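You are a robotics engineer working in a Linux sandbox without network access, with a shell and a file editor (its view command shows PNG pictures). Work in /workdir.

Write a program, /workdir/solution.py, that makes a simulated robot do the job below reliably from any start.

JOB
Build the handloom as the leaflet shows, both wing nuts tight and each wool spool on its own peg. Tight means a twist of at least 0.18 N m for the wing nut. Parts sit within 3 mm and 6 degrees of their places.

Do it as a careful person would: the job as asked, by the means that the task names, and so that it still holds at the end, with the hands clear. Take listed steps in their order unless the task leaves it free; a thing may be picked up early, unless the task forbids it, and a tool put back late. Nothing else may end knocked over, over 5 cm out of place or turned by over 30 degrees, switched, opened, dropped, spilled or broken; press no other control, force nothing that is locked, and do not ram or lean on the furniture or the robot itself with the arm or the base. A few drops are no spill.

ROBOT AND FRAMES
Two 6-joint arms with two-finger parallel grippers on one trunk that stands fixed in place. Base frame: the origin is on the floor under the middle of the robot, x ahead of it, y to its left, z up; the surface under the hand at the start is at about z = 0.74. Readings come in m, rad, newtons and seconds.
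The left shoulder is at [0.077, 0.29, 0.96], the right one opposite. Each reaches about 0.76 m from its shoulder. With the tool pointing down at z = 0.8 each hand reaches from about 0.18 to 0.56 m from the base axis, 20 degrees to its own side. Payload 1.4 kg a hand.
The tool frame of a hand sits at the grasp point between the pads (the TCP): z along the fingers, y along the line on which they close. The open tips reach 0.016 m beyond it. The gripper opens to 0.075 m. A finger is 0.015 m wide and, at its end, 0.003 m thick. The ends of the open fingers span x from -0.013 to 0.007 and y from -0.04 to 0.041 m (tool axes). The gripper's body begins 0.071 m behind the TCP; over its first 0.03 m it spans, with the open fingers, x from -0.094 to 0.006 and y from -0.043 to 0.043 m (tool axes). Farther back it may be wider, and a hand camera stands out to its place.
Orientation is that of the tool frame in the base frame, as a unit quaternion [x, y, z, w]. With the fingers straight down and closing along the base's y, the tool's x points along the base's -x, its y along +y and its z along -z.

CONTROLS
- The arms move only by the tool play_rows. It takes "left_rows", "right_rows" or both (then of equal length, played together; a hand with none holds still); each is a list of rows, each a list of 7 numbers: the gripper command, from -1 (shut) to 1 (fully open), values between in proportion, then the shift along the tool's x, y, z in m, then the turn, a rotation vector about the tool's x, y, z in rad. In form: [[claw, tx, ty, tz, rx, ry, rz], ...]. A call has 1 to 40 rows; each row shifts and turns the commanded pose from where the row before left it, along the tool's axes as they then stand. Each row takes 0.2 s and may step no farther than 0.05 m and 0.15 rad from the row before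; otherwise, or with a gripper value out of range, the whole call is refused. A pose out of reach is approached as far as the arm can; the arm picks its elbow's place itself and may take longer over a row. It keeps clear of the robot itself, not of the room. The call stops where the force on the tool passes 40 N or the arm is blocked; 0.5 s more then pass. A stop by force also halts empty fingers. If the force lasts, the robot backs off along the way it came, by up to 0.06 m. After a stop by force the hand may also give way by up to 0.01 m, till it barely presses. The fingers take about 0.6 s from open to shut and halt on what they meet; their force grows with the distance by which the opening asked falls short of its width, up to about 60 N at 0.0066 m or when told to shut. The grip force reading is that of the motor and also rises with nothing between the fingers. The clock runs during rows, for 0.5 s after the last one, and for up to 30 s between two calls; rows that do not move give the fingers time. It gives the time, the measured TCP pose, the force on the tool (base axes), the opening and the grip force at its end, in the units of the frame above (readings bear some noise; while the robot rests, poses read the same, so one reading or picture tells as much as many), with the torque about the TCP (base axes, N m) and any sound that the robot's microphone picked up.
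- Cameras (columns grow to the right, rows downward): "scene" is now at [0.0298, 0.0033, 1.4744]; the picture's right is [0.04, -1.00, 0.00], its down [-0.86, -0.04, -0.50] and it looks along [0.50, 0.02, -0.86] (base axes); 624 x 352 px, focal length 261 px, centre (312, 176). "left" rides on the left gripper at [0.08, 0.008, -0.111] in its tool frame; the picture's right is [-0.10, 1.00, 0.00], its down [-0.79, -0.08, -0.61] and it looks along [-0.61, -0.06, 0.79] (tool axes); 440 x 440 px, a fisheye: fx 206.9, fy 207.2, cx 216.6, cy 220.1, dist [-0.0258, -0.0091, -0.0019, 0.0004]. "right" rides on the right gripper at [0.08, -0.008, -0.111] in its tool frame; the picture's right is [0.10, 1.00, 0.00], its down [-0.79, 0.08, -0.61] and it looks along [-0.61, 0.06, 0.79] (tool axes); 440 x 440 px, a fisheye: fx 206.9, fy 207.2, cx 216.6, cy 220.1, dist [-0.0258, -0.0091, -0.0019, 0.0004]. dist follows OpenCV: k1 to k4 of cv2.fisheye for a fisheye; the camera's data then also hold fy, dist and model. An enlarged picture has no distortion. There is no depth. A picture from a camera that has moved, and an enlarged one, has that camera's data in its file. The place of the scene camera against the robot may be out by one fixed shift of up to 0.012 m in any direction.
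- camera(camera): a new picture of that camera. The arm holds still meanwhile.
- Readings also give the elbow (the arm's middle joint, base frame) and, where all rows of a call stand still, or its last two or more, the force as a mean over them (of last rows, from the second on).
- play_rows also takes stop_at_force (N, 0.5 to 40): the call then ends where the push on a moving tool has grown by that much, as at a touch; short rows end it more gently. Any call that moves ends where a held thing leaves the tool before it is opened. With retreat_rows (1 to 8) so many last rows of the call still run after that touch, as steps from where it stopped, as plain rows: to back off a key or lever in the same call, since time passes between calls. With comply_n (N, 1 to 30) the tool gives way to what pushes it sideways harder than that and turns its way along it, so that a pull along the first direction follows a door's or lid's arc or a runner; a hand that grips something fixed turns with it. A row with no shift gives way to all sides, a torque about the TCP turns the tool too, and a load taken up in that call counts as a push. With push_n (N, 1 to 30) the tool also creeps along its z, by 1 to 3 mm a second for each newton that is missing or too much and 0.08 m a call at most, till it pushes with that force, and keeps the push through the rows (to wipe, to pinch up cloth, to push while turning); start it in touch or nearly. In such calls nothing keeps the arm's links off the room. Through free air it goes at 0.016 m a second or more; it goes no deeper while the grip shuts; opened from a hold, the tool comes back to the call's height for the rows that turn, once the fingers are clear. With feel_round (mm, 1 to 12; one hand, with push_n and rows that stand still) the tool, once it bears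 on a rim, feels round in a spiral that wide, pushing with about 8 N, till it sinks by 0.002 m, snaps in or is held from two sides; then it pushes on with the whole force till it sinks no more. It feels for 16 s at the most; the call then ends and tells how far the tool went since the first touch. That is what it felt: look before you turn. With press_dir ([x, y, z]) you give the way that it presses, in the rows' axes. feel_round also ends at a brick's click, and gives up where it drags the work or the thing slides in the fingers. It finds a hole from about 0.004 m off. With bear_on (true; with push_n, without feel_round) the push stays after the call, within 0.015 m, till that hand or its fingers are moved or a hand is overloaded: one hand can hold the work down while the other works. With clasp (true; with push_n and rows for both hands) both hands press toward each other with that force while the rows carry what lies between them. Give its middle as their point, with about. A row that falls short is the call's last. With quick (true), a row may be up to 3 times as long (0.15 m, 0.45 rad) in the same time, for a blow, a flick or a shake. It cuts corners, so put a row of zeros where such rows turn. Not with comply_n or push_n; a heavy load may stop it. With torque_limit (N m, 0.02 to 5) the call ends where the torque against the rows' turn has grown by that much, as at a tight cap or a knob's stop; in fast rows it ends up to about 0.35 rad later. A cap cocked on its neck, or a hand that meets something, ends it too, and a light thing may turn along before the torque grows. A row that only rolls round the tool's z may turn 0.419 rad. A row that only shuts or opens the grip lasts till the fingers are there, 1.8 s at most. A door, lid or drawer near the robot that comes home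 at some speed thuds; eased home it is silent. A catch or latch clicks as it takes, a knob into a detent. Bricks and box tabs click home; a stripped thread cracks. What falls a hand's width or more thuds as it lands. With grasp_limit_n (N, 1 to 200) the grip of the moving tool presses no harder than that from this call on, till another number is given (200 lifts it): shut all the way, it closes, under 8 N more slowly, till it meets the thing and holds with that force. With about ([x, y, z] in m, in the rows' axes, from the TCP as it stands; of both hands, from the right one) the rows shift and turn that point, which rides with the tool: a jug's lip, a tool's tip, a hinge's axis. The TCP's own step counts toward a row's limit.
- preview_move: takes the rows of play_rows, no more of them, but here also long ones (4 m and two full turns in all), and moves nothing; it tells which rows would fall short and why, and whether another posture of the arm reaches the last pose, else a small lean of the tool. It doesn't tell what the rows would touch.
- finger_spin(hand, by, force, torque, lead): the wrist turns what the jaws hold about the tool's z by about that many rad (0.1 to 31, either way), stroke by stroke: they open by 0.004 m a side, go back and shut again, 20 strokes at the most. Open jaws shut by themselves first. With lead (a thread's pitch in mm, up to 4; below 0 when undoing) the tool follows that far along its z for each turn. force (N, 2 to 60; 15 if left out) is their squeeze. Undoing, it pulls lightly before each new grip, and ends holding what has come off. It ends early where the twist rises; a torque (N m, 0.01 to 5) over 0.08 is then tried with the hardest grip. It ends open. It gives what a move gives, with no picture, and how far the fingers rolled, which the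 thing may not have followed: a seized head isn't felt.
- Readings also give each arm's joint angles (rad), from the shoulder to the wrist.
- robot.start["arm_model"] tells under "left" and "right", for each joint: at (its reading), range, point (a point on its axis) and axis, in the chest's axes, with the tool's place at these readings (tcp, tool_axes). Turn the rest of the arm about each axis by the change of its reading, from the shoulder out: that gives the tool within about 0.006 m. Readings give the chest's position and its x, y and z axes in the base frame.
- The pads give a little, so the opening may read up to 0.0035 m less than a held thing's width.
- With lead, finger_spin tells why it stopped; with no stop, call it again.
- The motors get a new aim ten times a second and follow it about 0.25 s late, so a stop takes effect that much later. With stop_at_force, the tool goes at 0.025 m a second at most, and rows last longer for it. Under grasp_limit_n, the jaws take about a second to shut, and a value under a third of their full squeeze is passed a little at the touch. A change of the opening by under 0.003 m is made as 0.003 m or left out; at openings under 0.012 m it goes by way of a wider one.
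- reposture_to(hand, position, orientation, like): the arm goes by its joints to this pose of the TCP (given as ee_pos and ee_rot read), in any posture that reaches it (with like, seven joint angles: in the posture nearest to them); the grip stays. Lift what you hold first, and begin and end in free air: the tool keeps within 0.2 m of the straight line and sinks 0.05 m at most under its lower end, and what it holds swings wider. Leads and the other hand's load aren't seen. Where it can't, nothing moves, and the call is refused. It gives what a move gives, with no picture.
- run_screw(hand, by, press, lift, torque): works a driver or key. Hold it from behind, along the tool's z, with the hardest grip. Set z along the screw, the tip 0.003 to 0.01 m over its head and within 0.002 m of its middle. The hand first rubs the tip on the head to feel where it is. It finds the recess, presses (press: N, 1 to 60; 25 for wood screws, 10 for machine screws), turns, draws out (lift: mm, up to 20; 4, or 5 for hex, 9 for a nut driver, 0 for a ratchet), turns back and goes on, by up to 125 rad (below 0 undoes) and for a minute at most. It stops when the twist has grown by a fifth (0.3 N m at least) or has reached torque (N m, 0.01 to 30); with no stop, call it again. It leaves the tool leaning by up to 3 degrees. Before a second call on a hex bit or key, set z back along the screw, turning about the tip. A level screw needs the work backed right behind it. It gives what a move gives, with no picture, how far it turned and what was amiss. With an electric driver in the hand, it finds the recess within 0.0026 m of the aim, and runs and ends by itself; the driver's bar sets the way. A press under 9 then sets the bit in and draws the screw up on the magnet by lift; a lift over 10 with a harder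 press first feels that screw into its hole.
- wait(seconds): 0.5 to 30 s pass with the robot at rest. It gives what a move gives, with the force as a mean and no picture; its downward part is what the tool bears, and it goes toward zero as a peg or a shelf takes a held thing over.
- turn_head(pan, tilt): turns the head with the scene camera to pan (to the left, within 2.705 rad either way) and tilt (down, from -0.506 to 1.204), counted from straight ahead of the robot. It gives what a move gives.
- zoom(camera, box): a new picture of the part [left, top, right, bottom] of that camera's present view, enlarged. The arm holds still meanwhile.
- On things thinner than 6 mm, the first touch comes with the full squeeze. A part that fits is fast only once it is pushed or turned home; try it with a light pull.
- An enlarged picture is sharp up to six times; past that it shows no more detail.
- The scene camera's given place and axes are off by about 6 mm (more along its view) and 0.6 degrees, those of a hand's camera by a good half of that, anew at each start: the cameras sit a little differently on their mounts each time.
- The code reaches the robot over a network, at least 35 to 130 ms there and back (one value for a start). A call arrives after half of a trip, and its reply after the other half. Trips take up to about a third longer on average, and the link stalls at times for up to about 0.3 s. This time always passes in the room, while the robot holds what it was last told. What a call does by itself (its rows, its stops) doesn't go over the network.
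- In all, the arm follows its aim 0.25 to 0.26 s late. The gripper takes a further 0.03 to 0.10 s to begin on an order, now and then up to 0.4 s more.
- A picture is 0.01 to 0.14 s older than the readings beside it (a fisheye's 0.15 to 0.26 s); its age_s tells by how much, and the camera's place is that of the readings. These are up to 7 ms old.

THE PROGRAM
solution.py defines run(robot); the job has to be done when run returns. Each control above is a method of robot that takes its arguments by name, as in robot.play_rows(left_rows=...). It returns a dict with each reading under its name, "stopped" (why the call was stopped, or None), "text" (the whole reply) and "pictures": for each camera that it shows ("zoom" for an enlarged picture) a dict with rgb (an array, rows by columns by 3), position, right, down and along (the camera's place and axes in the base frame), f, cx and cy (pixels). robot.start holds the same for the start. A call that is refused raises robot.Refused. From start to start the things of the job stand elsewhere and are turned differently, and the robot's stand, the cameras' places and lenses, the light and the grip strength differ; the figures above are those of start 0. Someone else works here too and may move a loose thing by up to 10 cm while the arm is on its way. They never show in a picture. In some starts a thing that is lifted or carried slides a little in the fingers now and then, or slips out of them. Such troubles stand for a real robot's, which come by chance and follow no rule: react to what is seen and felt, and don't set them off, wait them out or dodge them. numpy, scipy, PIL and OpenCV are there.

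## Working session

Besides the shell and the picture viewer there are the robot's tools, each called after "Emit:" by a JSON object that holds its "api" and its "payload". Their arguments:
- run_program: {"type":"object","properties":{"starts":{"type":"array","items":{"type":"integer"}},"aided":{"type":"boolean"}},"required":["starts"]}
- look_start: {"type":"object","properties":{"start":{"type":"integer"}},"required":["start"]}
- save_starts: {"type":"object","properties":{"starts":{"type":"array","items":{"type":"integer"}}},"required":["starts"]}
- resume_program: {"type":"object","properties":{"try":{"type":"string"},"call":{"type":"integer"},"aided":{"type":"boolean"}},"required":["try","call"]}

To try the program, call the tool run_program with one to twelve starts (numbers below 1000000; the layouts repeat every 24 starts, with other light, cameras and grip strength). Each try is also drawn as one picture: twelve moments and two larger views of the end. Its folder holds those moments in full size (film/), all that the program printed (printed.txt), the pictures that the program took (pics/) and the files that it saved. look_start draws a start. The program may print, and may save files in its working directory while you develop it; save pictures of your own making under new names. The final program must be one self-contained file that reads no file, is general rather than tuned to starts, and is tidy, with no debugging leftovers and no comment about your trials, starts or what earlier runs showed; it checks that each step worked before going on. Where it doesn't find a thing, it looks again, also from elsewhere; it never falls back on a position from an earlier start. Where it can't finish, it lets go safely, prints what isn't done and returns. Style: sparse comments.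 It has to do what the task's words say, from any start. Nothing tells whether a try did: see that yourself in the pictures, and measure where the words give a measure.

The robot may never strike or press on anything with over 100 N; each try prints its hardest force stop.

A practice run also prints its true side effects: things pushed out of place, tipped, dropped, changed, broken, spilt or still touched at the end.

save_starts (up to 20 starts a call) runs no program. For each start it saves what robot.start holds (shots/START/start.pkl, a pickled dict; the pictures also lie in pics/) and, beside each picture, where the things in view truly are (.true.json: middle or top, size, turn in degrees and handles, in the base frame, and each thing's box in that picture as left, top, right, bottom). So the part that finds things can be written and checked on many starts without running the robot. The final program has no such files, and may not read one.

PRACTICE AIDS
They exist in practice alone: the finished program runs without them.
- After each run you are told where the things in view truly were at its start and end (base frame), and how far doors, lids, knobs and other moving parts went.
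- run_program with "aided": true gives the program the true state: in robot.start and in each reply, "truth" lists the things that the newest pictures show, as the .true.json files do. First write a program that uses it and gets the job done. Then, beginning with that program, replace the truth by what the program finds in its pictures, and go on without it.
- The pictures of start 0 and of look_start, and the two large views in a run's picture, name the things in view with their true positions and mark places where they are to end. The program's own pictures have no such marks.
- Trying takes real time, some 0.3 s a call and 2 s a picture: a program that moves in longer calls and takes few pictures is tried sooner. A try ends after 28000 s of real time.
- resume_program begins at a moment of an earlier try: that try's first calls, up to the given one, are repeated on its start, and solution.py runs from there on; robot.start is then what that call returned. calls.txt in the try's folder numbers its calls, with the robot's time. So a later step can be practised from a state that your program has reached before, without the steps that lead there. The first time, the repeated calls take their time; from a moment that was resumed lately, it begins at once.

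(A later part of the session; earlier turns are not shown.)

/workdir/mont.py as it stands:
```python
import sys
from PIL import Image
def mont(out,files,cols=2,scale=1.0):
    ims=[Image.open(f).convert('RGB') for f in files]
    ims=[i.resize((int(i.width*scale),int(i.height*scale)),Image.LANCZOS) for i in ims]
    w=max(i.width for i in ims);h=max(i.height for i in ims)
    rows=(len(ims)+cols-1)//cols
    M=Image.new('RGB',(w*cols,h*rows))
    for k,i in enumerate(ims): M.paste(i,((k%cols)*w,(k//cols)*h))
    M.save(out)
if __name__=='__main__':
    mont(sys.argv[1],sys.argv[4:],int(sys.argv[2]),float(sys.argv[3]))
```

View /workdir/v/a.png

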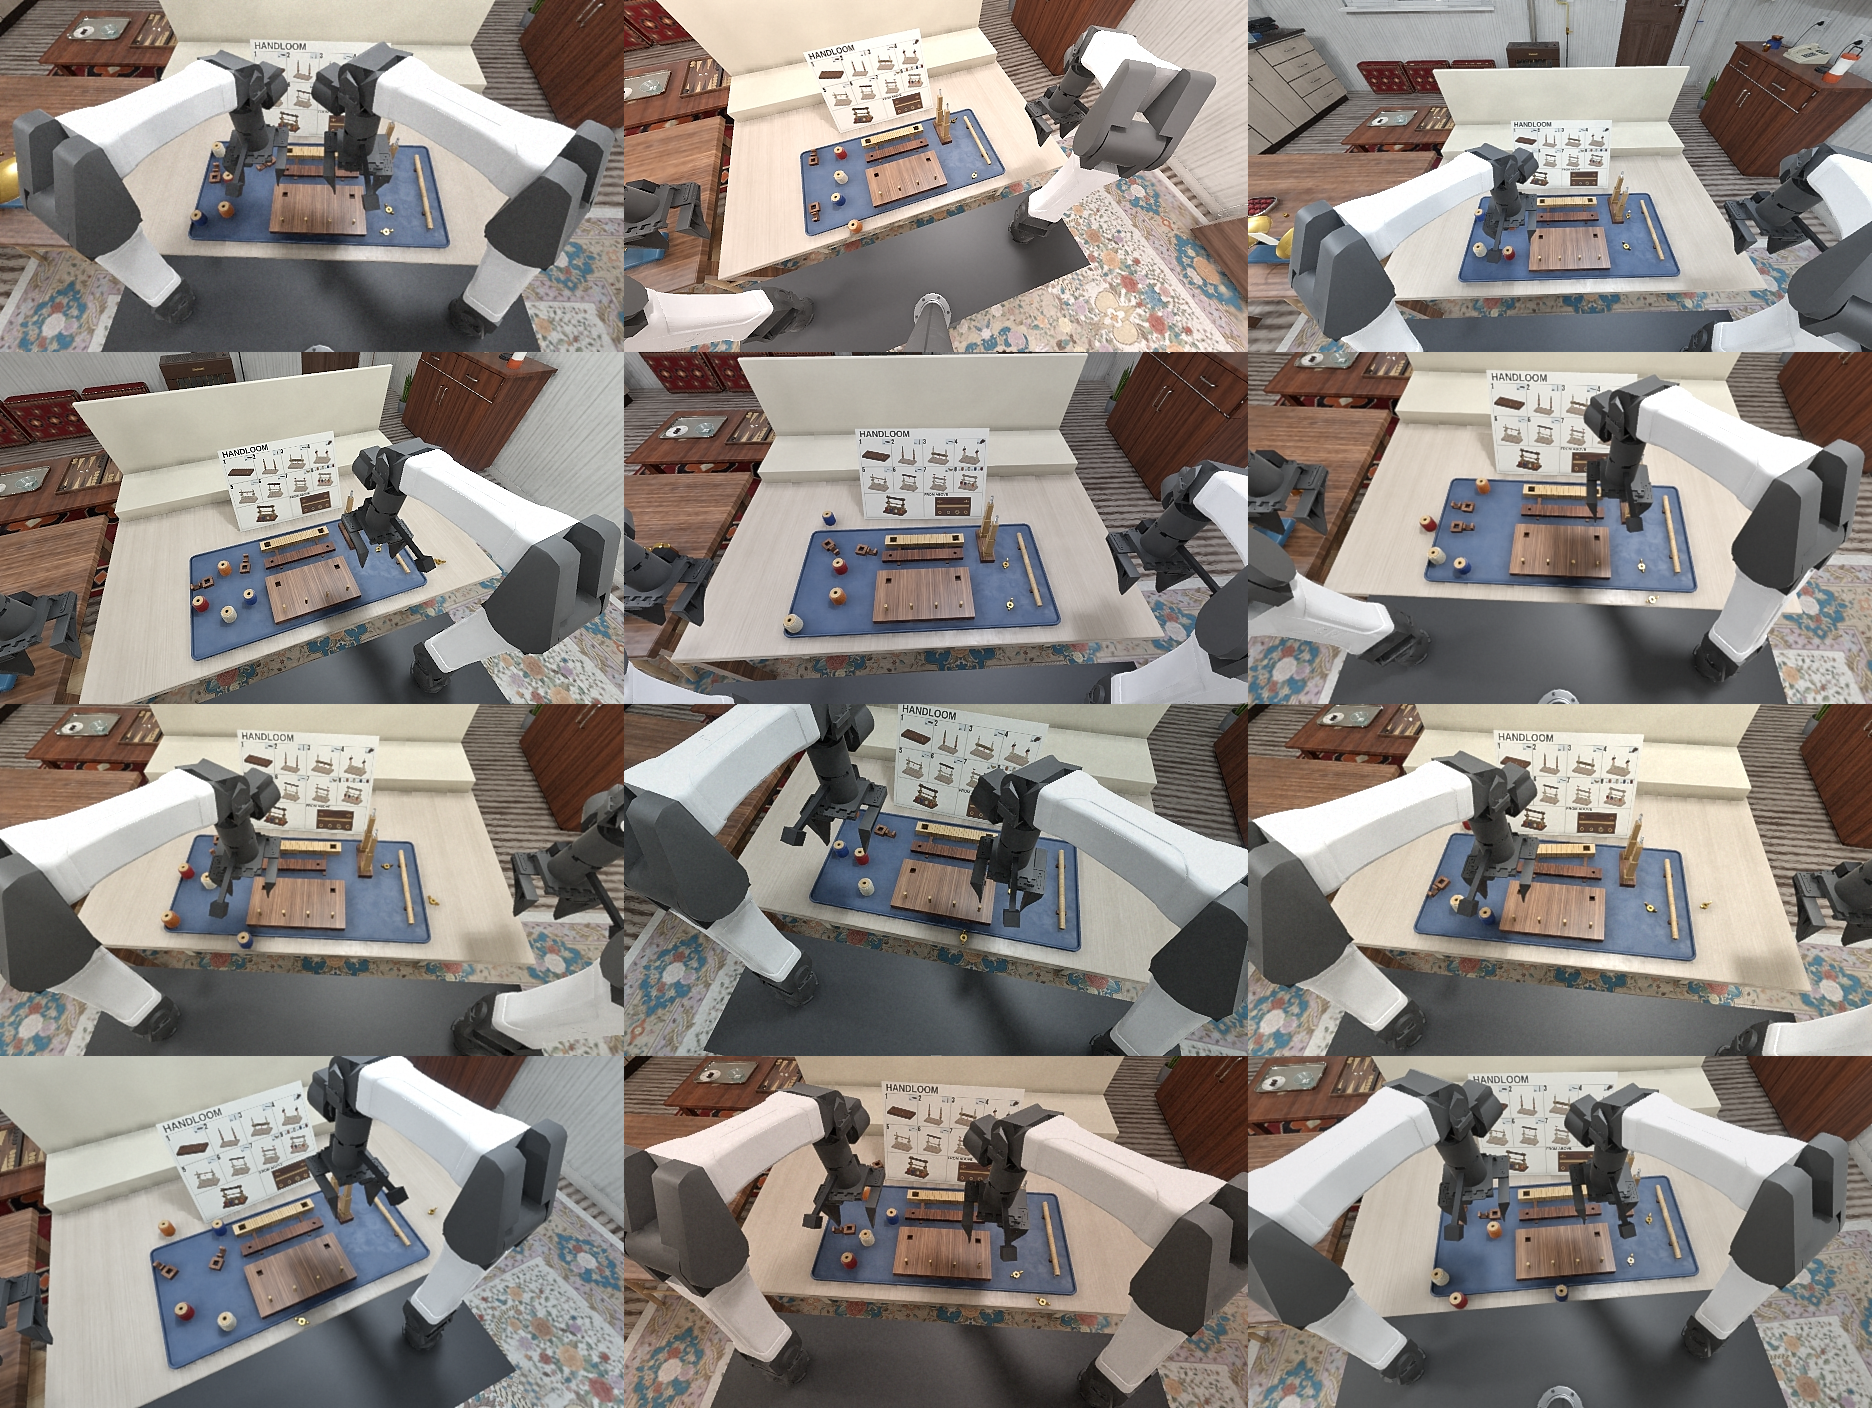

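```bash
cd /workdir; cat > solution.py <<'E'
import numpy as np, pickle, time, os
from scipy.spatial.transform import Rotation as Rot
DOWN=Rot.from_quat([0,1,0,0])
def run(robot):
    log=[]
    print(os.getcwd())
    def rec(tag,r):
        log.append((tag,r)); return r
    robot.reposture_to(hand='left',position=[0.25,0.5,1.0],orientation=[0,1,0,0])
    robot.reposture_to(hand='right',position=[0.25,-0.5,1.0],orientation=[0,1,0,0])
    robot.turn_head(pan=0.0,tilt=1.0)
    rec('scene',robot.camera(camera='scene'))
    rec('scene_z',robot.zoom(camera='scene',box=[240,160,384,241]))
    def pose(hand,p,yaw=0,pitch=0,roll=0):
        R=Rot.from_euler('z',yaw,degrees=True)*Rot.from_euler('y',pitch,degrees=True)*Rot.from_euler('x',roll,degrees=True)*DOWN
        try:
            r=robot.reposture_to(hand=hand,position=list(p),orientation=list(R.as_quat()))
        except robot.Refused as e:
            print('refused',p,yaw,pitch,e); return
        r=robot.wait(seconds=0.5)
        print(hand,p,yaw,pitch,r[hand+'_ee_pos'],r[hand+'_joint angles'],r[hand+'_force'])
        rec(('fish',hand,p,yaw,pitch),robot.camera(camera=hand))
        rec(('zoom',hand,p,yaw,pitch),robot.zoom(camera=hand,box=[120,50,320,250]))
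    for hand,sg in (('right',-1),('left',1)):
        for p,yaw,pitch in (((0.33,0.01,0.98),0,0),((0.37,0.01,0.90),0,0),((0.37,0.01+sg*0.05,0.86),0,0),((0.37,0.01-sg*0.05,0.86),0,0),
                          ((0.35,0.01,0.90),-sg*45,0),((0.35,0.01,0.90),-sg*90,0),((0.35,0.01,0.90),sg*45,0),((0.33,0.01,0.88),0,-30),((0.36,0.01,0.88),0,20),((0.45,0.01,0.9),0,0),((0.33,0.01,0.98),0,0)):
            pose(hand,p,yaw,pitch)
        robot.reposture_to(hand=hand,position=[0.25,sg*0.5,1.05],orientation=[0,1,0,0])
    t=time.time()
    r=robot.play_rows(right_rows=[[1,0,0,0.01,0,0,0]]*3)
    print(time.time()-t,r['text'],r['pictures'].keys())
    r=robot.preview_move(right_rows=[[1,-0.5,0,0.01,0,0,0]])
    print(r)
    pickle.dump(log,open('log.pkl','wb'))
E
```

```text
(no output)
```

Emit:
{"api": "run_program", "payload": {"starts": [0], "aided": true}}

```text
start 0: the program crashed; ended at 22 s after 38 calls; force stops 0; side effects: none; picture: runs/005_start0/film.png
truly, at the start (base frame, m): loom post middle [0.454, -0.19, 0.846], turned -90.0 degrees; forked bracket middle [0.488, 0.186, 0.756], turned -136.0 degrees; loom post middle [0.526, -0.19, 0.846], turned -90.0 degrees; forked bracket middle [0.446, 0.342, 0.756], turned 96.0 degrees; thick lower beam middle [0.528, 0.01, 0.765], turned -90.0 degrees; heddle rod middle [0.405, -0.309, 0.761], turned 0.0 degrees; dark top beam middle [0.458, 0.01, 0.762], turned -90.0 degrees; red wool spool middle [0.417, 0.285, 0.771], turned -95.0 degrees; blue wool spool middle [0.287, 0.35, 0.771], turned 112.0 degrees; cream wool spool middle [0.527, 0.345, 0.771], turned -80.0 degrees; orange wool spool middle [0.316, 0.278, 0.771], turned 155.0 degrees; wing nut middle [0.269, -0.184, 0.756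], turned 97.0 degrees; wing nut middle [0.337, -0.199, 0.756], turned -147.0 degrees; loom base middle [0.33, 0.01, 0.774], turned -90.0 degrees; blue tray middle [0.405, 0.01, 0.753], turned -90.0 degrees; loom leaflet middle [0.71, 0.019, 0.873], turned -91.0 degrees
truly, at the end (base frame, m): loom post middle [0.452, -0.14, 0.846], turned -89.0 degrees; forked bracket middle [0.482, 0.229, 0.756], turned -136.0 degrees; loom post middle [0.524, -0.139, 0.846], turned -89.0 degrees; forked bracket middle [0.438, 0.384, 0.756], turned 96.0 degrees; thick lower beam middle [0.525, 0.052, 0.765], turned -89.0 degrees; heddle rod middle [0.405, -0.259, 0.761], turned 1.0 degrees; dark top beam middle [0.454, 0.052, 0.762], turned -89.0 degrees; red wool spool middle [0.41, 0.327, 0.771], turned -95.0 degrees; blue wool spool middle [0.279, 0.392, 0.771], turned 111.0 degrees; cream wool spool middle [0.52, 0.387, 0.771], turned -79.0 degrees; orange wool spool middle [0.309, 0.319, 0.771], turned 155.0 degrees; wing nut middle [0.268, -0.143, 0.756], turned 98.0 degrees; wing nut middle [0.336, -0.158, 0.756], turned -146.0 degrees; loom base middle [0.327, 0.05, 0.774], turned -89.0 degrees; blue tray middle [0.401, 0.059, 0.753], turned -89.0 degrees; loom leaflet middle [0.71, 0.019, 0.873], turned -91.0 degrees
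/workdir/runs/005_start0
refused (0.33, 0.01, 0.98) 0 0 it found no way there; nothing moved
right (0.37, 0.01, 0.9) 0 0 [0.3684, 0.0074, 0.904] [0.724, 0.841, 0.0, 0.935, 1.368, 1.585, 0.712] [-4.0, -4.0, -1.0]
right (0.37, -0.04, 0.86) 0 0 [0.37, -0.0412, 0.8553] [0.635, 0.738, 0.0, 1.312, 1.11, 1.585, 0.642] [5.7, 3.6, -0.1]
right (0.37, 0.060000000000000005, 0.86) 0 0 [0.3731, 0.0583, 0.8623] [0.792, 1.079, 0.0, 0.66, 1.395, 1.583, 0.785] [-6.7, -7.2, -1.2]
right (0.35, 0.01, 0.9) 45 0 [0.3505, 0.0075, 0.8968] [0.813, 0.853, 0.0, 0.946, 1.36, 1.578, 0.04] [5.2, 4.5, 1.6]
right (0.35, 0.01, 0.9) 90 0 [0.3503, 0.0074, 0.8944] [0.881, 0.798, 0.0, 1.054, 1.309, 1.574, -0.681] [5.1, 5.0, 0.3]
right (0.35, 0.01, 0.9) -45 0 [0.347, 0.0095, 0.8942] [0.719, 0.642, 0.0, 1.314, 1.203, 1.573, 1.494] [2.9, 4.1, 1.0]
right (0.33, 0.01, 0.88) 0 -30 [0.3298, 0.01, 0.8752] [0.941, 0.419, 0.0, 1.752, 0.665, 1.984, 0.885] [2.7, 4.7, -0.1]
refused (0.36, 0.01, 0.88) 0 20 it found no way there; nothing moved
refused (0.45, 0.01, 0.9) 0 0 it found no way there; nothing moved
refused (0.33, 0.01, 0.98) 0 0 it found no way there; nothing moved
Traceback (most recent call last):
  File "solution.py", line 28, in run
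    robot.reposture_to(hand=hand,position=[0.25,sg*0.5,1.05],orientation=[0,1,0,0])
    ~~~~~~~~~~~~~~~~~~^^^^^^^^^^^^^^^^^^^^^^^^^^^^^^^^^^^^^^^^^^^^^^^^^^^^^^^^^^^^^
Refused: it found no way there; nothing moved
```

View /workdir/runs/005_start0/film.png

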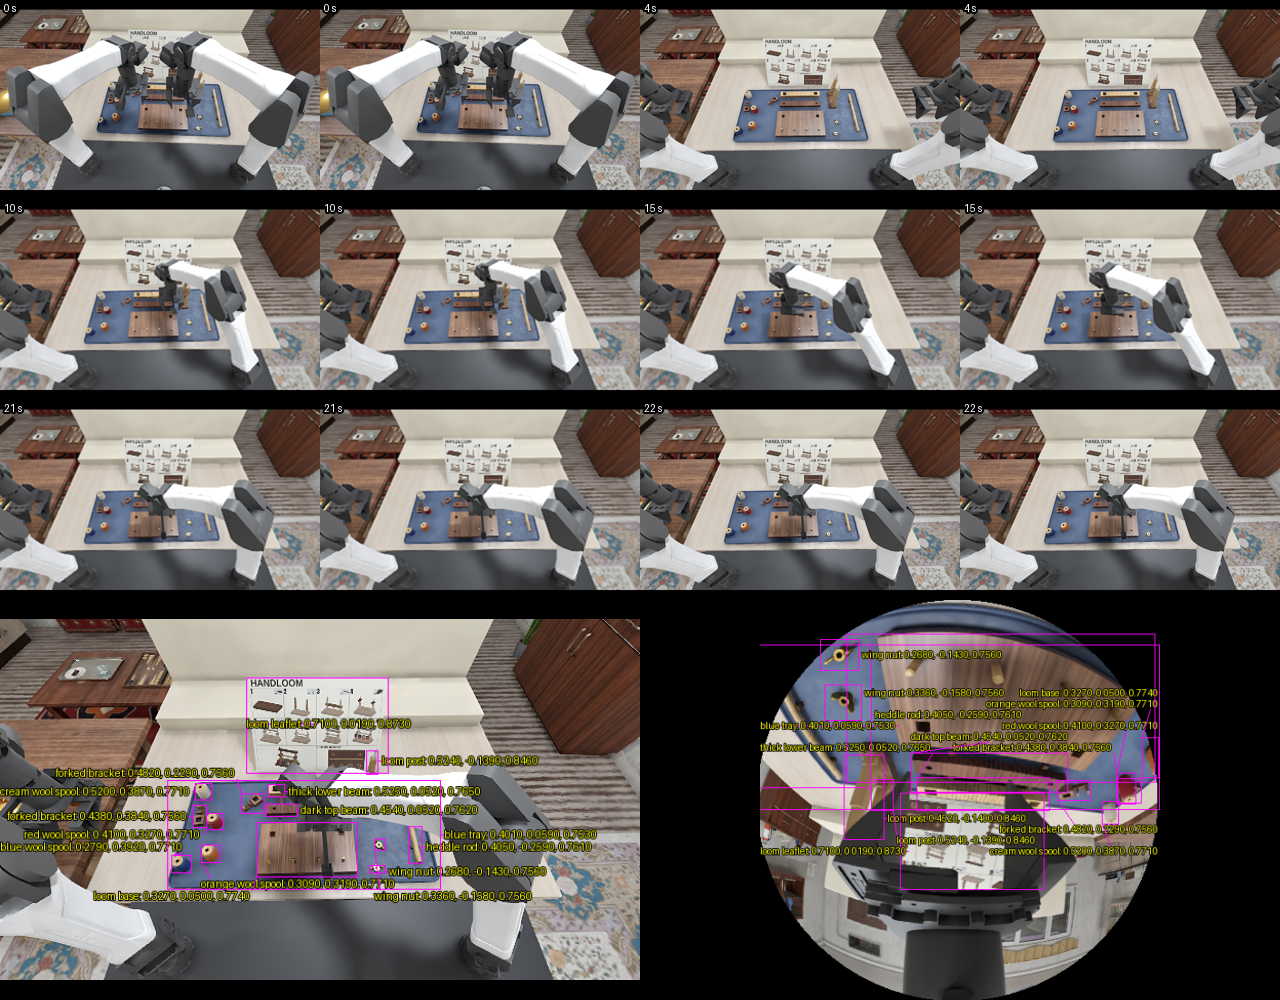

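```bash
cd /workdir; cat > kin.py <<'E'
import numpy as np, pickle
from scipy.spatial.transform import Rotation as Rot
def rot(v):
    v=np.asarray(v,float); a=np.linalg.norm(v)
    if a<1e-12: return np.eye(3)
    k=v/a; K=np.array([[0,-k[2],k[1]],[k[2],0,-k[0]],[-k[1],k[0],0]])
    return np.eye(3)+np.sin(a)*K+(1-np.cos(a))*K@K
class Arm:
    def __init__(s,m,chest=(0,0,0.96)):
        idx=[0,1,3,4,5,6]
        s.at=np.array(m['at'])[idx]; s.lo,s.hi=np.array(m['range'])[idx].T
        s.pt=np.array(m['point'])[idx]+chest; s.ax=np.array(m['axis'])[idx]; s.ax/=np.linalg.norm(s.ax,axis=1)[:,None]
        s.p0=np.array(m['tcp'])+chest; s.R0=Rot.from_matrix(np.array(m['tool_axes']).T).as_matrix()
    def fk(s,q,full=False):
        R=np.eye(3);t=np.zeros(3);P=[];A=[]
        for i in range(6):
            P.append(R@s.pt[i]+t);A.append(R@s.ax[i])
            Ri=rot(s.ax[i]*(q[i]-s.at[i]))
            t=R@(s.pt[i]-Ri@s.pt[i])+t; R=R@Ri
        p=R@s.p0+t; R=R@s.R0
        return (p,R,np.array(P),np.array(A)) if full else (p,R)
    def ik(s,p,R,q0,it=60,lim=True):
        q=np.array(q0,float)
        for _ in range(it):
            pp,RR,P,A=s.fk(q,True)
            e=np.r_[p-pp,0.2*Rot.from_matrix(R@RR.T).as_rotvec()]
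            if np.linalg.norm(e)<1e-5: break
            J=np.r_[np.cross(A,pp-P).T,0.2*A.T]
            dq=J.T@np.linalg.solve(J@J.T+1e-5*np.eye(6),e)
            dq*=min(1,0.4/np.abs(dq).max())
            q=q+dq
            if lim: q=np.clip(q,s.lo,s.hi)
        return q,np.linalg.norm(e)
E
python3 - <<'E'
from kin import *
np.set_printoptions(precision=4,suppress=True,linewidth=150)
s=pickle.load(open('shots/0/start.pkl','rb'))
for h in ('left','right'):
    a=Arm(s['arm_model'][h])
    for q in ([0,0,np.pi/2,0,np.pi/2,0],[0,0,0,0,np.pi/2,0]):
        p,R,P,A=a.fk(np.array(q),True);print(h,q,p);print(R);print(np.c_[P,A])
    for k in range(1,6):
        t=pickle.load(open(f'shots/{k}/start.pkl','rb'))
        q=np.array(t['arm_model'][h]['at'])[[0,1,3,4,5,6]]
        p,R=a.fk(q);print(p-t[h+'_ee_pos'],(Rot.from_matrix(R)*Rot.from_quat(t[h+'_ee_rot']).inv()).as_rotvec())
E
```

```text
left [0, 0, 1.5707963267948966, 0, 1.5707963267948966, 0] [0.5653 0.3    1.24  ]
[[-0.0001  0.0001  1.    ]
 [ 0.0001  1.     -0.0001]
 [-1.      0.0001 -0.0001]]
[[ 0.06    0.3     0.9191  0.      0.     -1.    ]
 [ 0.0801  0.3     0.96    0.      1.      0.    ]
 [ 0.08    0.3     1.224   0.      1.     -0.    ]
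 [ 0.325   0.2999  1.284   0.      1.      0.    ]
 [ 0.399   0.3     1.3235  0.0001 -0.      1.    ]
 [ 0.4343  0.3     1.284  -1.      0.0001  0.    ]]
left [0, 0, 0, 0, 1.5707963267948966, 0] [0.0639 0.3    1.7093]
[[ 1.     -0.      0.0001]
 [ 0.      1.     -0.0001]
 [-0.0001  0.0001  1.    ]]
[[ 0.06    0.3     0.9191  0.      0.     -1.    ]
 [ 0.0801  0.3     0.96    0.      1.      0.    ]
 [ 0.08    0.3     1.224   0.      1.     -0.    ]
 [ 0.02    0.3     1.469   0.      1.     -0.    ]
 [-0.0195  0.3     1.543  -1.     -0.      0.0001]
 [ 0.0199  0.3     1.5783 -0.      0.0001 -1.    ]]
[ 0.0002 -0.0002 -0.    ] [ 0.0001 -0.      0.0005]
[ 0.0002 -0.0001 -0.    ] [ 0.0003 -0.0005 -0.001 ]
[ 0.0001  0.0001 -0.    ] [-0.0002  0.0006 -0.0005]
[-0.0001 -0.      0.    ] [-0.0008  0.0001  0.0012]
[-0.      0.      0.0001] [ 0.001   0.0014 -0.0005]
right [0, 0, 1.5707963267948966, 0, 1.5707963267948966, 0] [ 0.5653 -0.3     1.24  ]
[[ 0.0001 -0.      1.    ]
 [-0.0001  1.      0.    ]
 [-1.     -0.0001  0.0001]]
[[ 0.06   -0.3     0.9191  0.      0.      1.    ]
 [ 0.08   -0.3     0.96   -0.      1.      0.    ]
 [ 0.08   -0.3     1.224  -0.      1.     -0.    ]
 [ 0.325  -0.3     1.284  -0.      1.     -0.    ]
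 [ 0.3991 -0.3     1.3235  0.0001  0.     -1.    ]
 [ 0.4343 -0.3     1.284   1.      0.      0.0001]]
right [0, 0, 0, 0, 1.5707963267948966, 0] [ 0.064  -0.3     1.7094]
[[ 1.      0.0001 -0.0001]
 [-0.0001  1.     -0.    ]
 [ 0.0001  0.      1.    ]]
[[ 0.06   -0.3     0.9191  0.      0.      1.    ]
 [ 0.08   -0.3     0.96   -0.      1.      0.    ]
 [ 0.08   -0.3     1.224  -0.      1.     -0.    ]
 [ 0.02   -0.3     1.4691 -0.      1.     -0.    ]
 [-0.0194 -0.3     1.5431  1.      0.      0.0001]
 [ 0.02   -0.3     1.5784 -0.0001  0.      1.    ]]
[ 0.0001  0.0001 -0.0002] [ 0.001  -0.0009  0.0007]
[-0.0003 -0.0001 -0.0002] [-0.0008 -0.0007 -0.0002]
[ 0.0001 -0.0002 -0.    ] [-0.0012 -0.0009  0.0012]
[ 0.0001  0.     -0.0001] [-0.0001  0.0002  0.0007]
[-0.0001  0.      0.    ] [ 0.      0.0001 -0.0001]
```

```bash
cd /workdir; P=runs/005_start0/pics; ls $P | grep png | tr '\n' ' '; python3 mont.py v/b.png 4 1.0 $(ls $P/*right.png $P/*zoom.png | sort | tail -n 14)
```

```text
000_left.png 000_right.png 000_scene.png 004_scene.png 005_zoom.png 009_right.png 010_zoom.png 014_right.png 015_zoom.png 018_right.png 019_zoom.png 022_right.png 023_zoom.png 027_right.png 028_zoom.png 031_right.png 032_zoom.png 036_right.png 037_zoom.png 
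```

View /workdir/v/b.png

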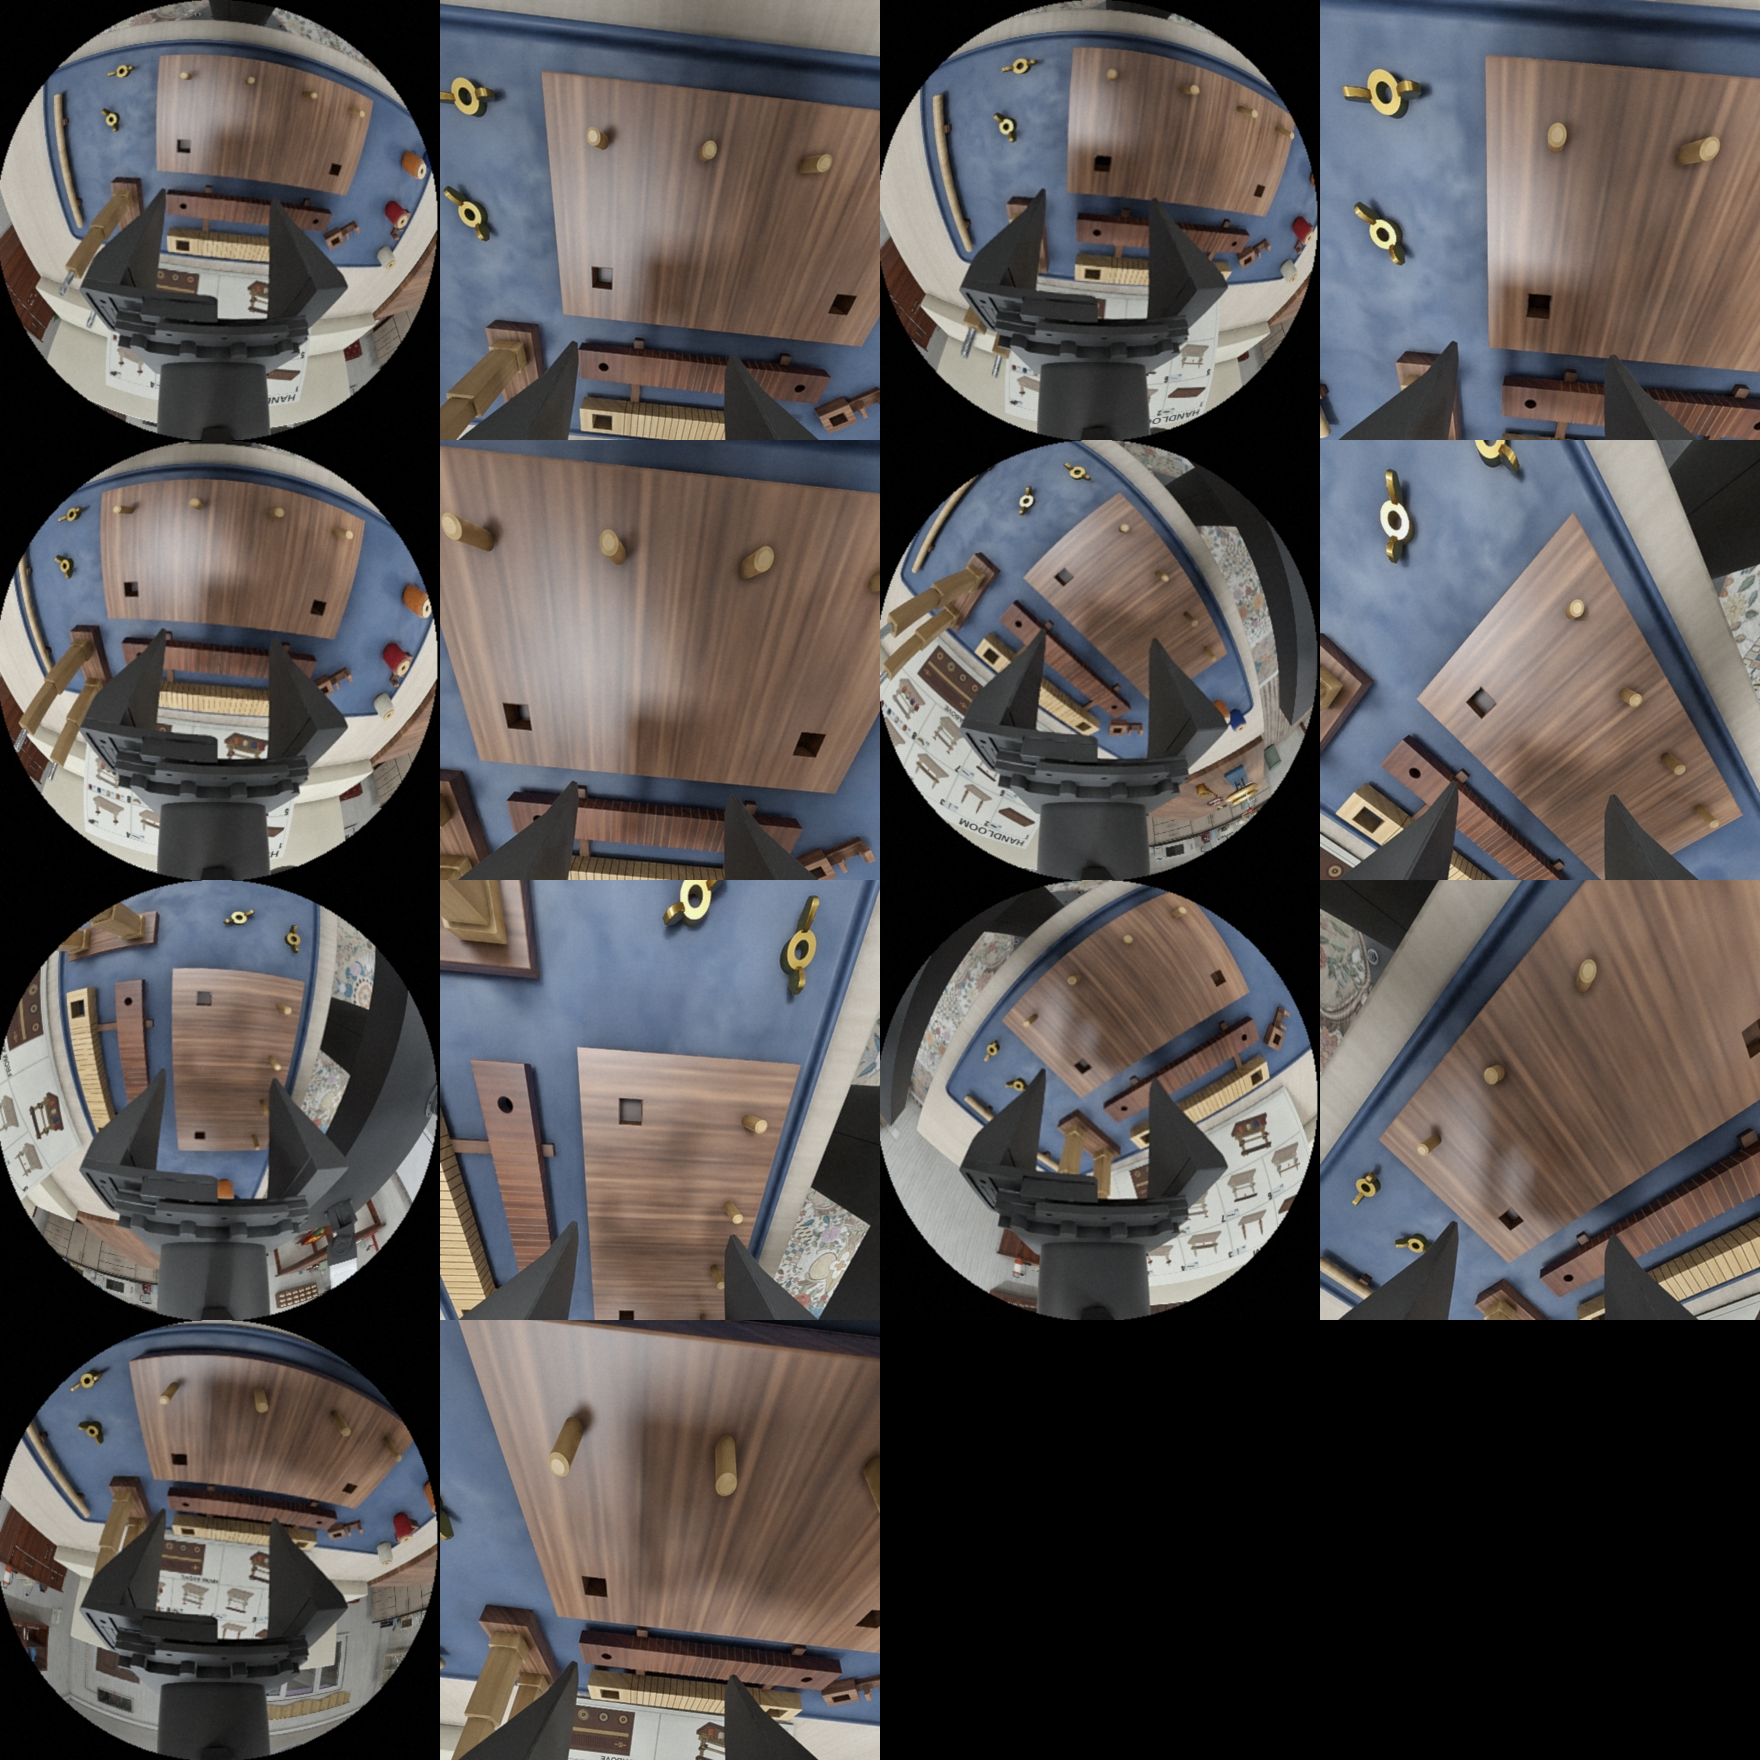

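```bash
cd /workdir; P=runs/005_start0/pics; cat $P/009_right.json; echo; cat $P/010_zoom.json; echo; python3 - <<'E'
from kin import *
np.set_printoptions(precision=3,suppress=True,linewidth=150)
s=pickle.load(open('shots/0/start.pkl','rb'))
a=Arm(s['arm_model']['right'])
DOWN=np.diag([-1.,1,-1])
print('max radial distance (from j1 axis) for radial heading, by pitch and z; second: camera side outward (yaw 180)')
for yaw in (0,90):
  print('yaw',yaw)
  for pitch in (0,5,10,15,20,30,45,60,90):
    row=[]
    for z in (0.755,0.80,0.85,0.90,0.94,0.96,0.98,1.0,1.03):
        ok=[]
        for r in np.arange(0.1,0.8,0.01):
            R=rot([0,-np.radians(pitch),0])@rot([0,0,np.radians(yaw)])@DOWN
            q,e=a.ik(np.array([0.06+r,-0.3,z]),R,[0,0.5,1.4,1.0,1.57,-np.radians(yaw)],40)
            if e<1e-4: ok.append(r)
        row.append('%.2f-%.2f'%(min(ok),max(ok)) if ok else '   none  ')
    print('%3d'%pitch,' '.join(row))
E
```

```text
{"position": [0.2879, -0.0003, 1.0146], "right": [-0.1094, 0.9939, -0.0144], "down": [0.7823, 0.095, 0.6155], "along": [0.6131, 0.0561, -0.7879], "f": 206.9, "cx": 216.6, "cy": 220.1, "fy": 207.2, "dist": [-0.0258, -0.0091, -0.0019, 0.0004], "model": "fisheye", "age_s": 0.234}
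{"position": [0.2879, -0.0003, 1.0146], "right": [-0.1094, 0.9939, -0.0144], "down": [0.7823, 0.095, 0.6155], "along": [0.6131, 0.0561, -0.7879], "f": 285.9, "cx": 209.7, "cy": 385.9, "age_s": 0.215}
max radial distance (from j1 axis) for radial heading, by pitch and z; second: camera side outward (yaw 180)
yaw 0
  0 0.10-0.49 0.10-0.48 0.10-0.47 0.10-0.45 0.10-0.42 0.10-0.40 0.10-0.38 0.10-0.35 0.18-0.27
  5 0.10-0.51 0.10-0.50 0.10-0.49 0.10-0.47 0.10-0.45 0.10-0.44 0.10-0.42 0.10-0.39 0.13-0.34
 10 0.10-0.53 0.10-0.52 0.10-0.51 0.10-0.50 0.10-0.48 0.10-0.46 0.10-0.45 0.10-0.43 0.11-0.39
 15 0.12-0.55 0.10-0.54 0.10-0.53 0.10-0.52 0.10-0.50 0.10-0.49 0.10-0.48 0.10-0.46 0.10-0.43
 20 0.14-0.57 0.10-0.57 0.10-0.56 0.10-0.54 0.10-0.52 0.10-0.51 0.10-0.50 0.10-0.49 0.10-0.47
 30 0.19-0.61 0.15-0.61 0.10-0.60 0.10-0.58 0.10-0.57 0.10-0.56 0.10-0.55 0.10-0.54 0.10-0.52
 45 0.25-0.67 0.24-0.67 0.14-0.66 0.11-0.65 0.10-0.64 0.10-0.63 0.10-0.62 0.10-0.61 0.10-0.59
 60 0.32-0.72 0.30-0.72 0.28-0.72 0.18-0.71 0.16-0.70 0.15-0.69 0.13-0.69 0.11-0.68 0.10-0.66
 90 0.58-0.75 0.57-0.76 0.53-0.77 0.47-0.77 0.35-0.77 0.34-0.77 0.32-0.77 0.24-0.76 0.23-0.76
yaw 90
  0 0.10-0.53 0.10-0.52 0.10-0.51 0.10-0.49 0.10-0.46 0.10-0.44 0.10-0.42 0.13-0.39 0.22-0.31
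  5 0.11-0.55 0.10-0.54 0.10-0.53 0.10-0.52 0.10-0.49 0.10-0.48 0.10-0.46 0.12-0.44 0.17-0.39
 10 0.14-0.57 0.10-0.57 0.10-0.56 0.10-0.54 0.10-0.52 0.10-0.51 0.10-0.50 0.11-0.48 0.14-0.44
 15 0.16-0.59 0.11-0.59 0.10-0.58 0.10-0.56 0.10-0.55 0.10-0.54 0.10-0.53 0.10-0.51 0.13-0.48
 20 0.18-0.61 0.15-0.61 0.10-0.60 0.10-0.58 0.10-0.57 0.10-0.56 0.10-0.55 0.10-0.54 0.12-0.52
 30 0.22-0.65 0.20-0.65 0.10-0.64 0.10-0.63 0.10-0.61 0.10-0.61 0.10-0.60 0.11-0.59 0.12-0.57
 45 0.26-0.70 0.27-0.70 0.10-0.70 0.10-0.69 0.12-0.68 0.12-0.67 0.13-0.66 0.13-0.65 0.13-0.64
 60 0.10-0.73 0.10-0.74 0.10-0.74 0.10-0.73 0.14-0.73 0.14-0.72 0.15-0.72 0.15-0.71 0.15-0.70
 90 0.10-0.73 0.10-0.74 0.10-0.76 0.10-0.77 0.10-0.77 0.10-0.77 0.35-0.77 0.33-0.77 0.31-0.77
```

```bash
cd /workdir; cat > solution.py <<'E'
import numpy as np, pickle, time, os
from scipy.spatial.transform import Rotation as Rot
DOWN=Rot.from_quat([0,1,0,0])
def run(robot):
    log=[]
    def rec(tag,r):
        log.append((tag,r)); pickle.dump(log,open('log.pkl','wb')); return r
    def ori(yaw=0,pitch=0,roll=0,spin=0):
        return Rot.from_euler('z',yaw,degrees=True)*Rot.from_euler('y',-pitch,degrees=True)*Rot.from_euler('x',roll,degrees=True)*DOWN*Rot.from_euler('z',spin,degrees=True)
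    def pose(hand,p,*a):
        try:
            r=robot.reposture_to(hand=hand,position=list(p),orientation=list(ori(*a).as_quat()))
        except robot.Refused as e:
            print('refused',p,a,e); return False
        r=robot.wait(seconds=0.5)
        print(hand,p,a,r[hand+'_ee_pos'],r[hand+'_joint angles'],r[hand+'_force'])
        return True
    pose('left',[0.25,0.5,1.0]); pose('right',[0.25,-0.5,1.0])
    robot.turn_head(pan=0.0,tilt=0.8)
    def zoom(tag,P,w):
        p=robot.camera(camera='scene')['pictures']['scene']
        d=np.array(P)-p['position']; z=d@p['along']
        u,v=p['cx']+p['f']*(d@p['right'])/z, p['cy']+p['f']*(d@p['down'])/z
        h=w*352/624
        rec(tag,robot.zoom(camera='scene',box=[int(u-w/2),int(v-h/2),int(u+w/2),int(v+h/2)]))
    pose('right',[0.45,-0.3,1.15],45,90)
    for spin in (0,90,-90):
        pose('right',[0.42,0.1,1.15],90,90,0,spin)
        for g in (1,-1):
            r=robot.play_rows(right_rows=[[g,0,0,0,0,0,0]]*2)
            print(r['text'] if spin==0 and g==1 else '',r['pictures'].keys())
            zoom(('grip',spin,g),[0.42,-0.03,1.15],260)
            if spin==0:
                rec(('own',g),robot.camera(camera='right'))
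                rec(('ownz',g),robot.zoom(camera='right',box=[140,150,300,310]))
    for g in (-0.6,-0.2,0.3):
        r=robot.play_rows(right_rows=[[g,0,0,0,0,0,0]]*2)
        rec(('own',g),robot.camera(camera='right'))
    r=robot.preview_move(right_rows=[[1,0,0,0.5,0,0,0]])
    print(r)
E
```

```text
(no output)
```

Emit:
{"api": "run_program", "payload": {"starts": [0], "aided": true}}

```text
start 0: the program ran to its end; ended at 30 s after 42 calls; force stops 0; side effects: none; picture: runs/006_start0/film.png
truly, at the start (base frame, m): loom post middle [0.454, -0.19, 0.846], turned -90.0 degrees; forked bracket middle [0.488, 0.186, 0.756], turned -136.0 degrees; loom post middle [0.526, -0.19, 0.846], turned -90.0 degrees; forked bracket middle [0.446, 0.342, 0.756], turned 96.0 degrees; thick lower beam middle [0.528, 0.01, 0.765], turned -90.0 degrees; heddle rod middle [0.405, -0.309, 0.761], turned 0.0 degrees; dark top beam middle [0.458, 0.01, 0.762], turned -90.0 degrees; red wool spool middle [0.417, 0.285, 0.771], turned -95.0 degrees; blue wool spool middle [0.287, 0.35, 0.771], turned 112.0 degrees; cream wool spool middle [0.527, 0.345, 0.771], turned -80.0 degrees; orange wool spool middle [0.316, 0.278, 0.771], turned 155.0 degrees; wing nut middle [0.269, -0.184, 0.756], turned 97.0 degrees; wing nut middle [0.337, -0.199, 0.756], turned -147.0 degrees; loom base middle [0.33, 0.01, 0.774], turned -90.0 degrees; blue tray middle [0.405, 0.01, 0.753], turned -90.0 degrees; loom leaflet middle [0.71, 0.019, 0.873], turned -91.0 degrees
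truly, at the end (base frame, m): loom post middle [0.454, -0.19, 0.846], turned -90.0 degrees; forked bracket middle [0.488, 0.186, 0.756], turned -136.0 degrees; loom post middle [0.526, -0.19, 0.846], turned -90.0 degrees; forked bracket middle [0.446, 0.342, 0.756], turned 96.0 degrees; thick lower beam middle [0.528, 0.01, 0.765], turned -90.0 degrees; heddle rod middle [0.405, -0.309, 0.761], turned 0.0 degrees; dark top beam middle [0.458, 0.01, 0.762], turned -90.0 degrees; red wool spool middle [0.417, 0.285, 0.771], turned -95.0 degrees; blue wool spool middle [0.287, 0.35, 0.771], turned 112.0 degrees; cream wool spool middle [0.527, 0.345, 0.771], turned -80.0 degrees; orange wool spool middle [0.316, 0.278, 0.771], turned 155.0 degrees; wing nut middle [0.269, -0.184, 0.756], turned 97.0 degrees; wing nut middle [0.337, -0.199, 0.756], turned -147.0 degrees; loom base middle [0.33, 0.01, 0.774], turned -90.0 degrees; blue tray middle [0.405, 0.01, 0.753], turned -90.0 degrees; loom leaflet middle [0.71, 0.019, 0.873], turned -91.0 degrees
he last pose from here)', 'right hand would fall short': 'row 1 (row 1: the arm is stretched; short by 0.25 m and 0.0 rad; no clear posture reaches the last pose from here)', 'truth': [{'name': 'loom post', 'centre': [0.454, -0.19, 0.846], 'size': [0.026, 0.026, 0.198], 'yaw': -90.0, 'tilt': 0, 'foot_top_z': [0.747, 0.945]}, {'name': 'forked bracket', 'centre': [0.488, 0.186, 0.756], 'size': [0.032, 0.066, 0.021], 'yaw': -136.0, 'tilt': 0, 'foot_top_z': [0.746, 0.767]}, {'name': 'loom post', 'centre': [0.526, -0.19, 0.846], 'size': [0.026, 0.026, 0.198], 'yaw': -90.0, 'tilt': 0, 'foot_top_z': [0.747, 0.945]}, {'name': 'forked bracket', 'centre': [0.446, 0.342, 0.756], 'size': [0.032, 0.066, 0.021], 'yaw': 96.0, 'tilt': 0,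 'foot_top_z': [0.746, 0.767]}, {'name': 'thick lower beam', 'centre': [0.528, 0.01, 0.765], 'size': [0.25, 0.034, 0.022], 'yaw': -90.0, 'tilt': 0, 'foot_top_z': [0.754, 0.776]}, {'name': 'heddle rod', 'centre': [0.405, -0.309, 0.761], 'size': [0.25, 0.014, 0.014], 'yaw': 0.0, 'tilt': 9, 'foot_top_z': [0.753, 0.769]}, {'name': 'dark top beam', 'centre': [0.458, 0.01, 0.762], 'size': [0.25, 0.034, 0.016], 'yaw': -90.0, 'tilt': 0, 'foot_top_z': [0.754, 0.77]}, {'name': 'red wool spool', 'centre': [0.417, 0.285, 0.771], 'size': [0.037, 0.035, 0.05], 'yaw': -95.0, 'tilt': 0, 'foot_top_z': [0.746, 0.796]}, {'name': 'blue wool spool', 'centre': [0.287, 0.35, 0.771], 'size': [0.037, 0.035, 0.05], 'yaw': 112.0, 'tilt': 0, 'foot_top_z': [0.746, 0.796]}, {'name': 'cream wool spool', 'centre': [0.527, 0.345, 0.771], 'size': [0.037, 0.035, 0.05], 'yaw': -80.0, 'tilt': 0, 'foot_top_z': [0.746, 0.796]}, {'name': 'orange wool spool', 'centre': [0.316, 0.278, 0.771], 'size': [0.037, 0.035, 0.05], 'yaw': 155.0, 'tilt': 0, 'foot_top_z': [0.746, 0.796]}, {'name': 'wing nut', 'centre': [0.269, -0.184, 0.756], 'size': [0.041, 0.017, 0.02], 'yaw': 97.0, 'tilt': 0, 'foot_top_z': [0.746, 0.766]}, {'name': 'wing nut', 'centre': [0.337, -0.199, 0.756], 'size': [0.041, 0.017, 0.02], 'yaw': -147.0, 'tilt': 0, 'foot_top_z': [0.746, 0.766]}, {'name': 'loom base', 'centre': [0.33, 0.01, 0.774], 'size': [0.27, 0.15, 0.056], 'yaw': -90.0, 'tilt': 0, 'foot_top_z': [0.746, 0.802]}, {'name': 'blue tray', 'centre': [0.405, 0.01, 0.753], 'size': [0.74, 0.35, 0.027], 'yaw': -90.0, 'tilt': 0, 'foot_top_z': [0.74, 0.767]}, {'name': 'loom leaflet', 'centre': [0.71, 0.019, 0.873], 'size': [0.42, 0.193, 0.265], 'yaw': -91.0, 'tilt': 0, 'foot_top_z': [0.74, 1.005]}], 'pictures': {}}
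```

```bash
cd /workdir; cut -c1-330 runs/006_start0/printed.txt | grep -v -e ^left_ -e ^chest; python3 - <<'E'
import pickle
from PIL import Image
L=pickle.load(open('runs/006_start0/log.pkl','rb'))
ims=[Image.fromarray(r['pictures']['zoom']['rgb']).resize((936,528),Image.LANCZOS) for t,r in L if t[0]=='grip']
M=Image.new('RGB',(936*2,528*3))
for k,i in enumerate(ims): M.paste(i,((k%2)*936,(k//2)*528))
M.save('v/a.png')
E
```

```text
left [0.25, 0.5, 1.0] () [0.2517, 0.5018, 0.9947] [-0.705, 0.15, 0.0, 1.607, 1.388, 1.576, -0.707] [0.9, 1.0, -1.7]
right [0.25, -0.5, 1.0] () [0.2517, -0.5024, 0.9982] [-0.705, 0.15, 0.0, 1.592, 1.401, 1.581, -0.705] [4.0, -2.6, 1.4]
right [0.45, -0.3, 1.15] (45, 90) [0.4526, -0.303, 1.1482] [-0.412, -0.175, 0.0, 2.091, -0.333, 0.384, -0.009] [2.7, -1.8, 0.0]
right [0.42, 0.1, 1.15] (90, 90, 0, 0) [0.4152, 0.0998, 1.1547] [0.579, 0.307, 0.0, 1.566, -0.319, 0.572, 0.0] [-4.4, -2.5, -1.2]
time_s: 12.5
right_ee_pos: [0.4152, 0.0998, 1.1548]
right_ee_rot: [-0.503, 0.492, 0.5, 0.504]
right_force: [-4.4, -3.0, -2.0]
right_mean force: [-4.92, -2.81, -1.89]
right_moment: [0.06, -0.08, 0.01]
right_finger_gap: 0.075
right_grasp_force: 0.2
right_joint angles: [0.579, 0.307, 0.0, 1.566, -0.319, 0.572, 0.0]
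right_elbow: [0.1431, -0.2451, 1.212]
right joints allow a turn about the tool's z of: [1.92, -1.92]
head pan, tilt: [0.0, 0.801] dict_keys([])
 dict_keys([])
right [0.42, 0.1, 1.15] (90, 90, 0, 90) [0.4165, 0.1002, 1.1523] [0.529, 0.475, 0.0, 1.506, -0.412, 0.532, 1.571] [-3.0, -2.0, -0.2]
 dict_keys([])
 dict_keys([])
right [0.42, 0.1, 1.15] (90, 90, 0, -90) [0.4235, 0.1005, 1.1438] [0.632, 0.23, 0.0, 1.864, -0.51, 0.63, -1.564] [4.6, 2.7, 0.8]
 dict_keys([])
 dict_keys([])
{'stopped': None, 'text': 'right hand would fall short: row 1 (row 1: the arm is stretched; short by 0.25 m and 0.0 rad; no clear posture reaches the last pose from here)', 'right hand would fall short': 'row 1 (row 1: the arm is stretched; short by 0.25 m and 0.0 rad; no clear posture reaches the last pose from here)', 'truth':
```

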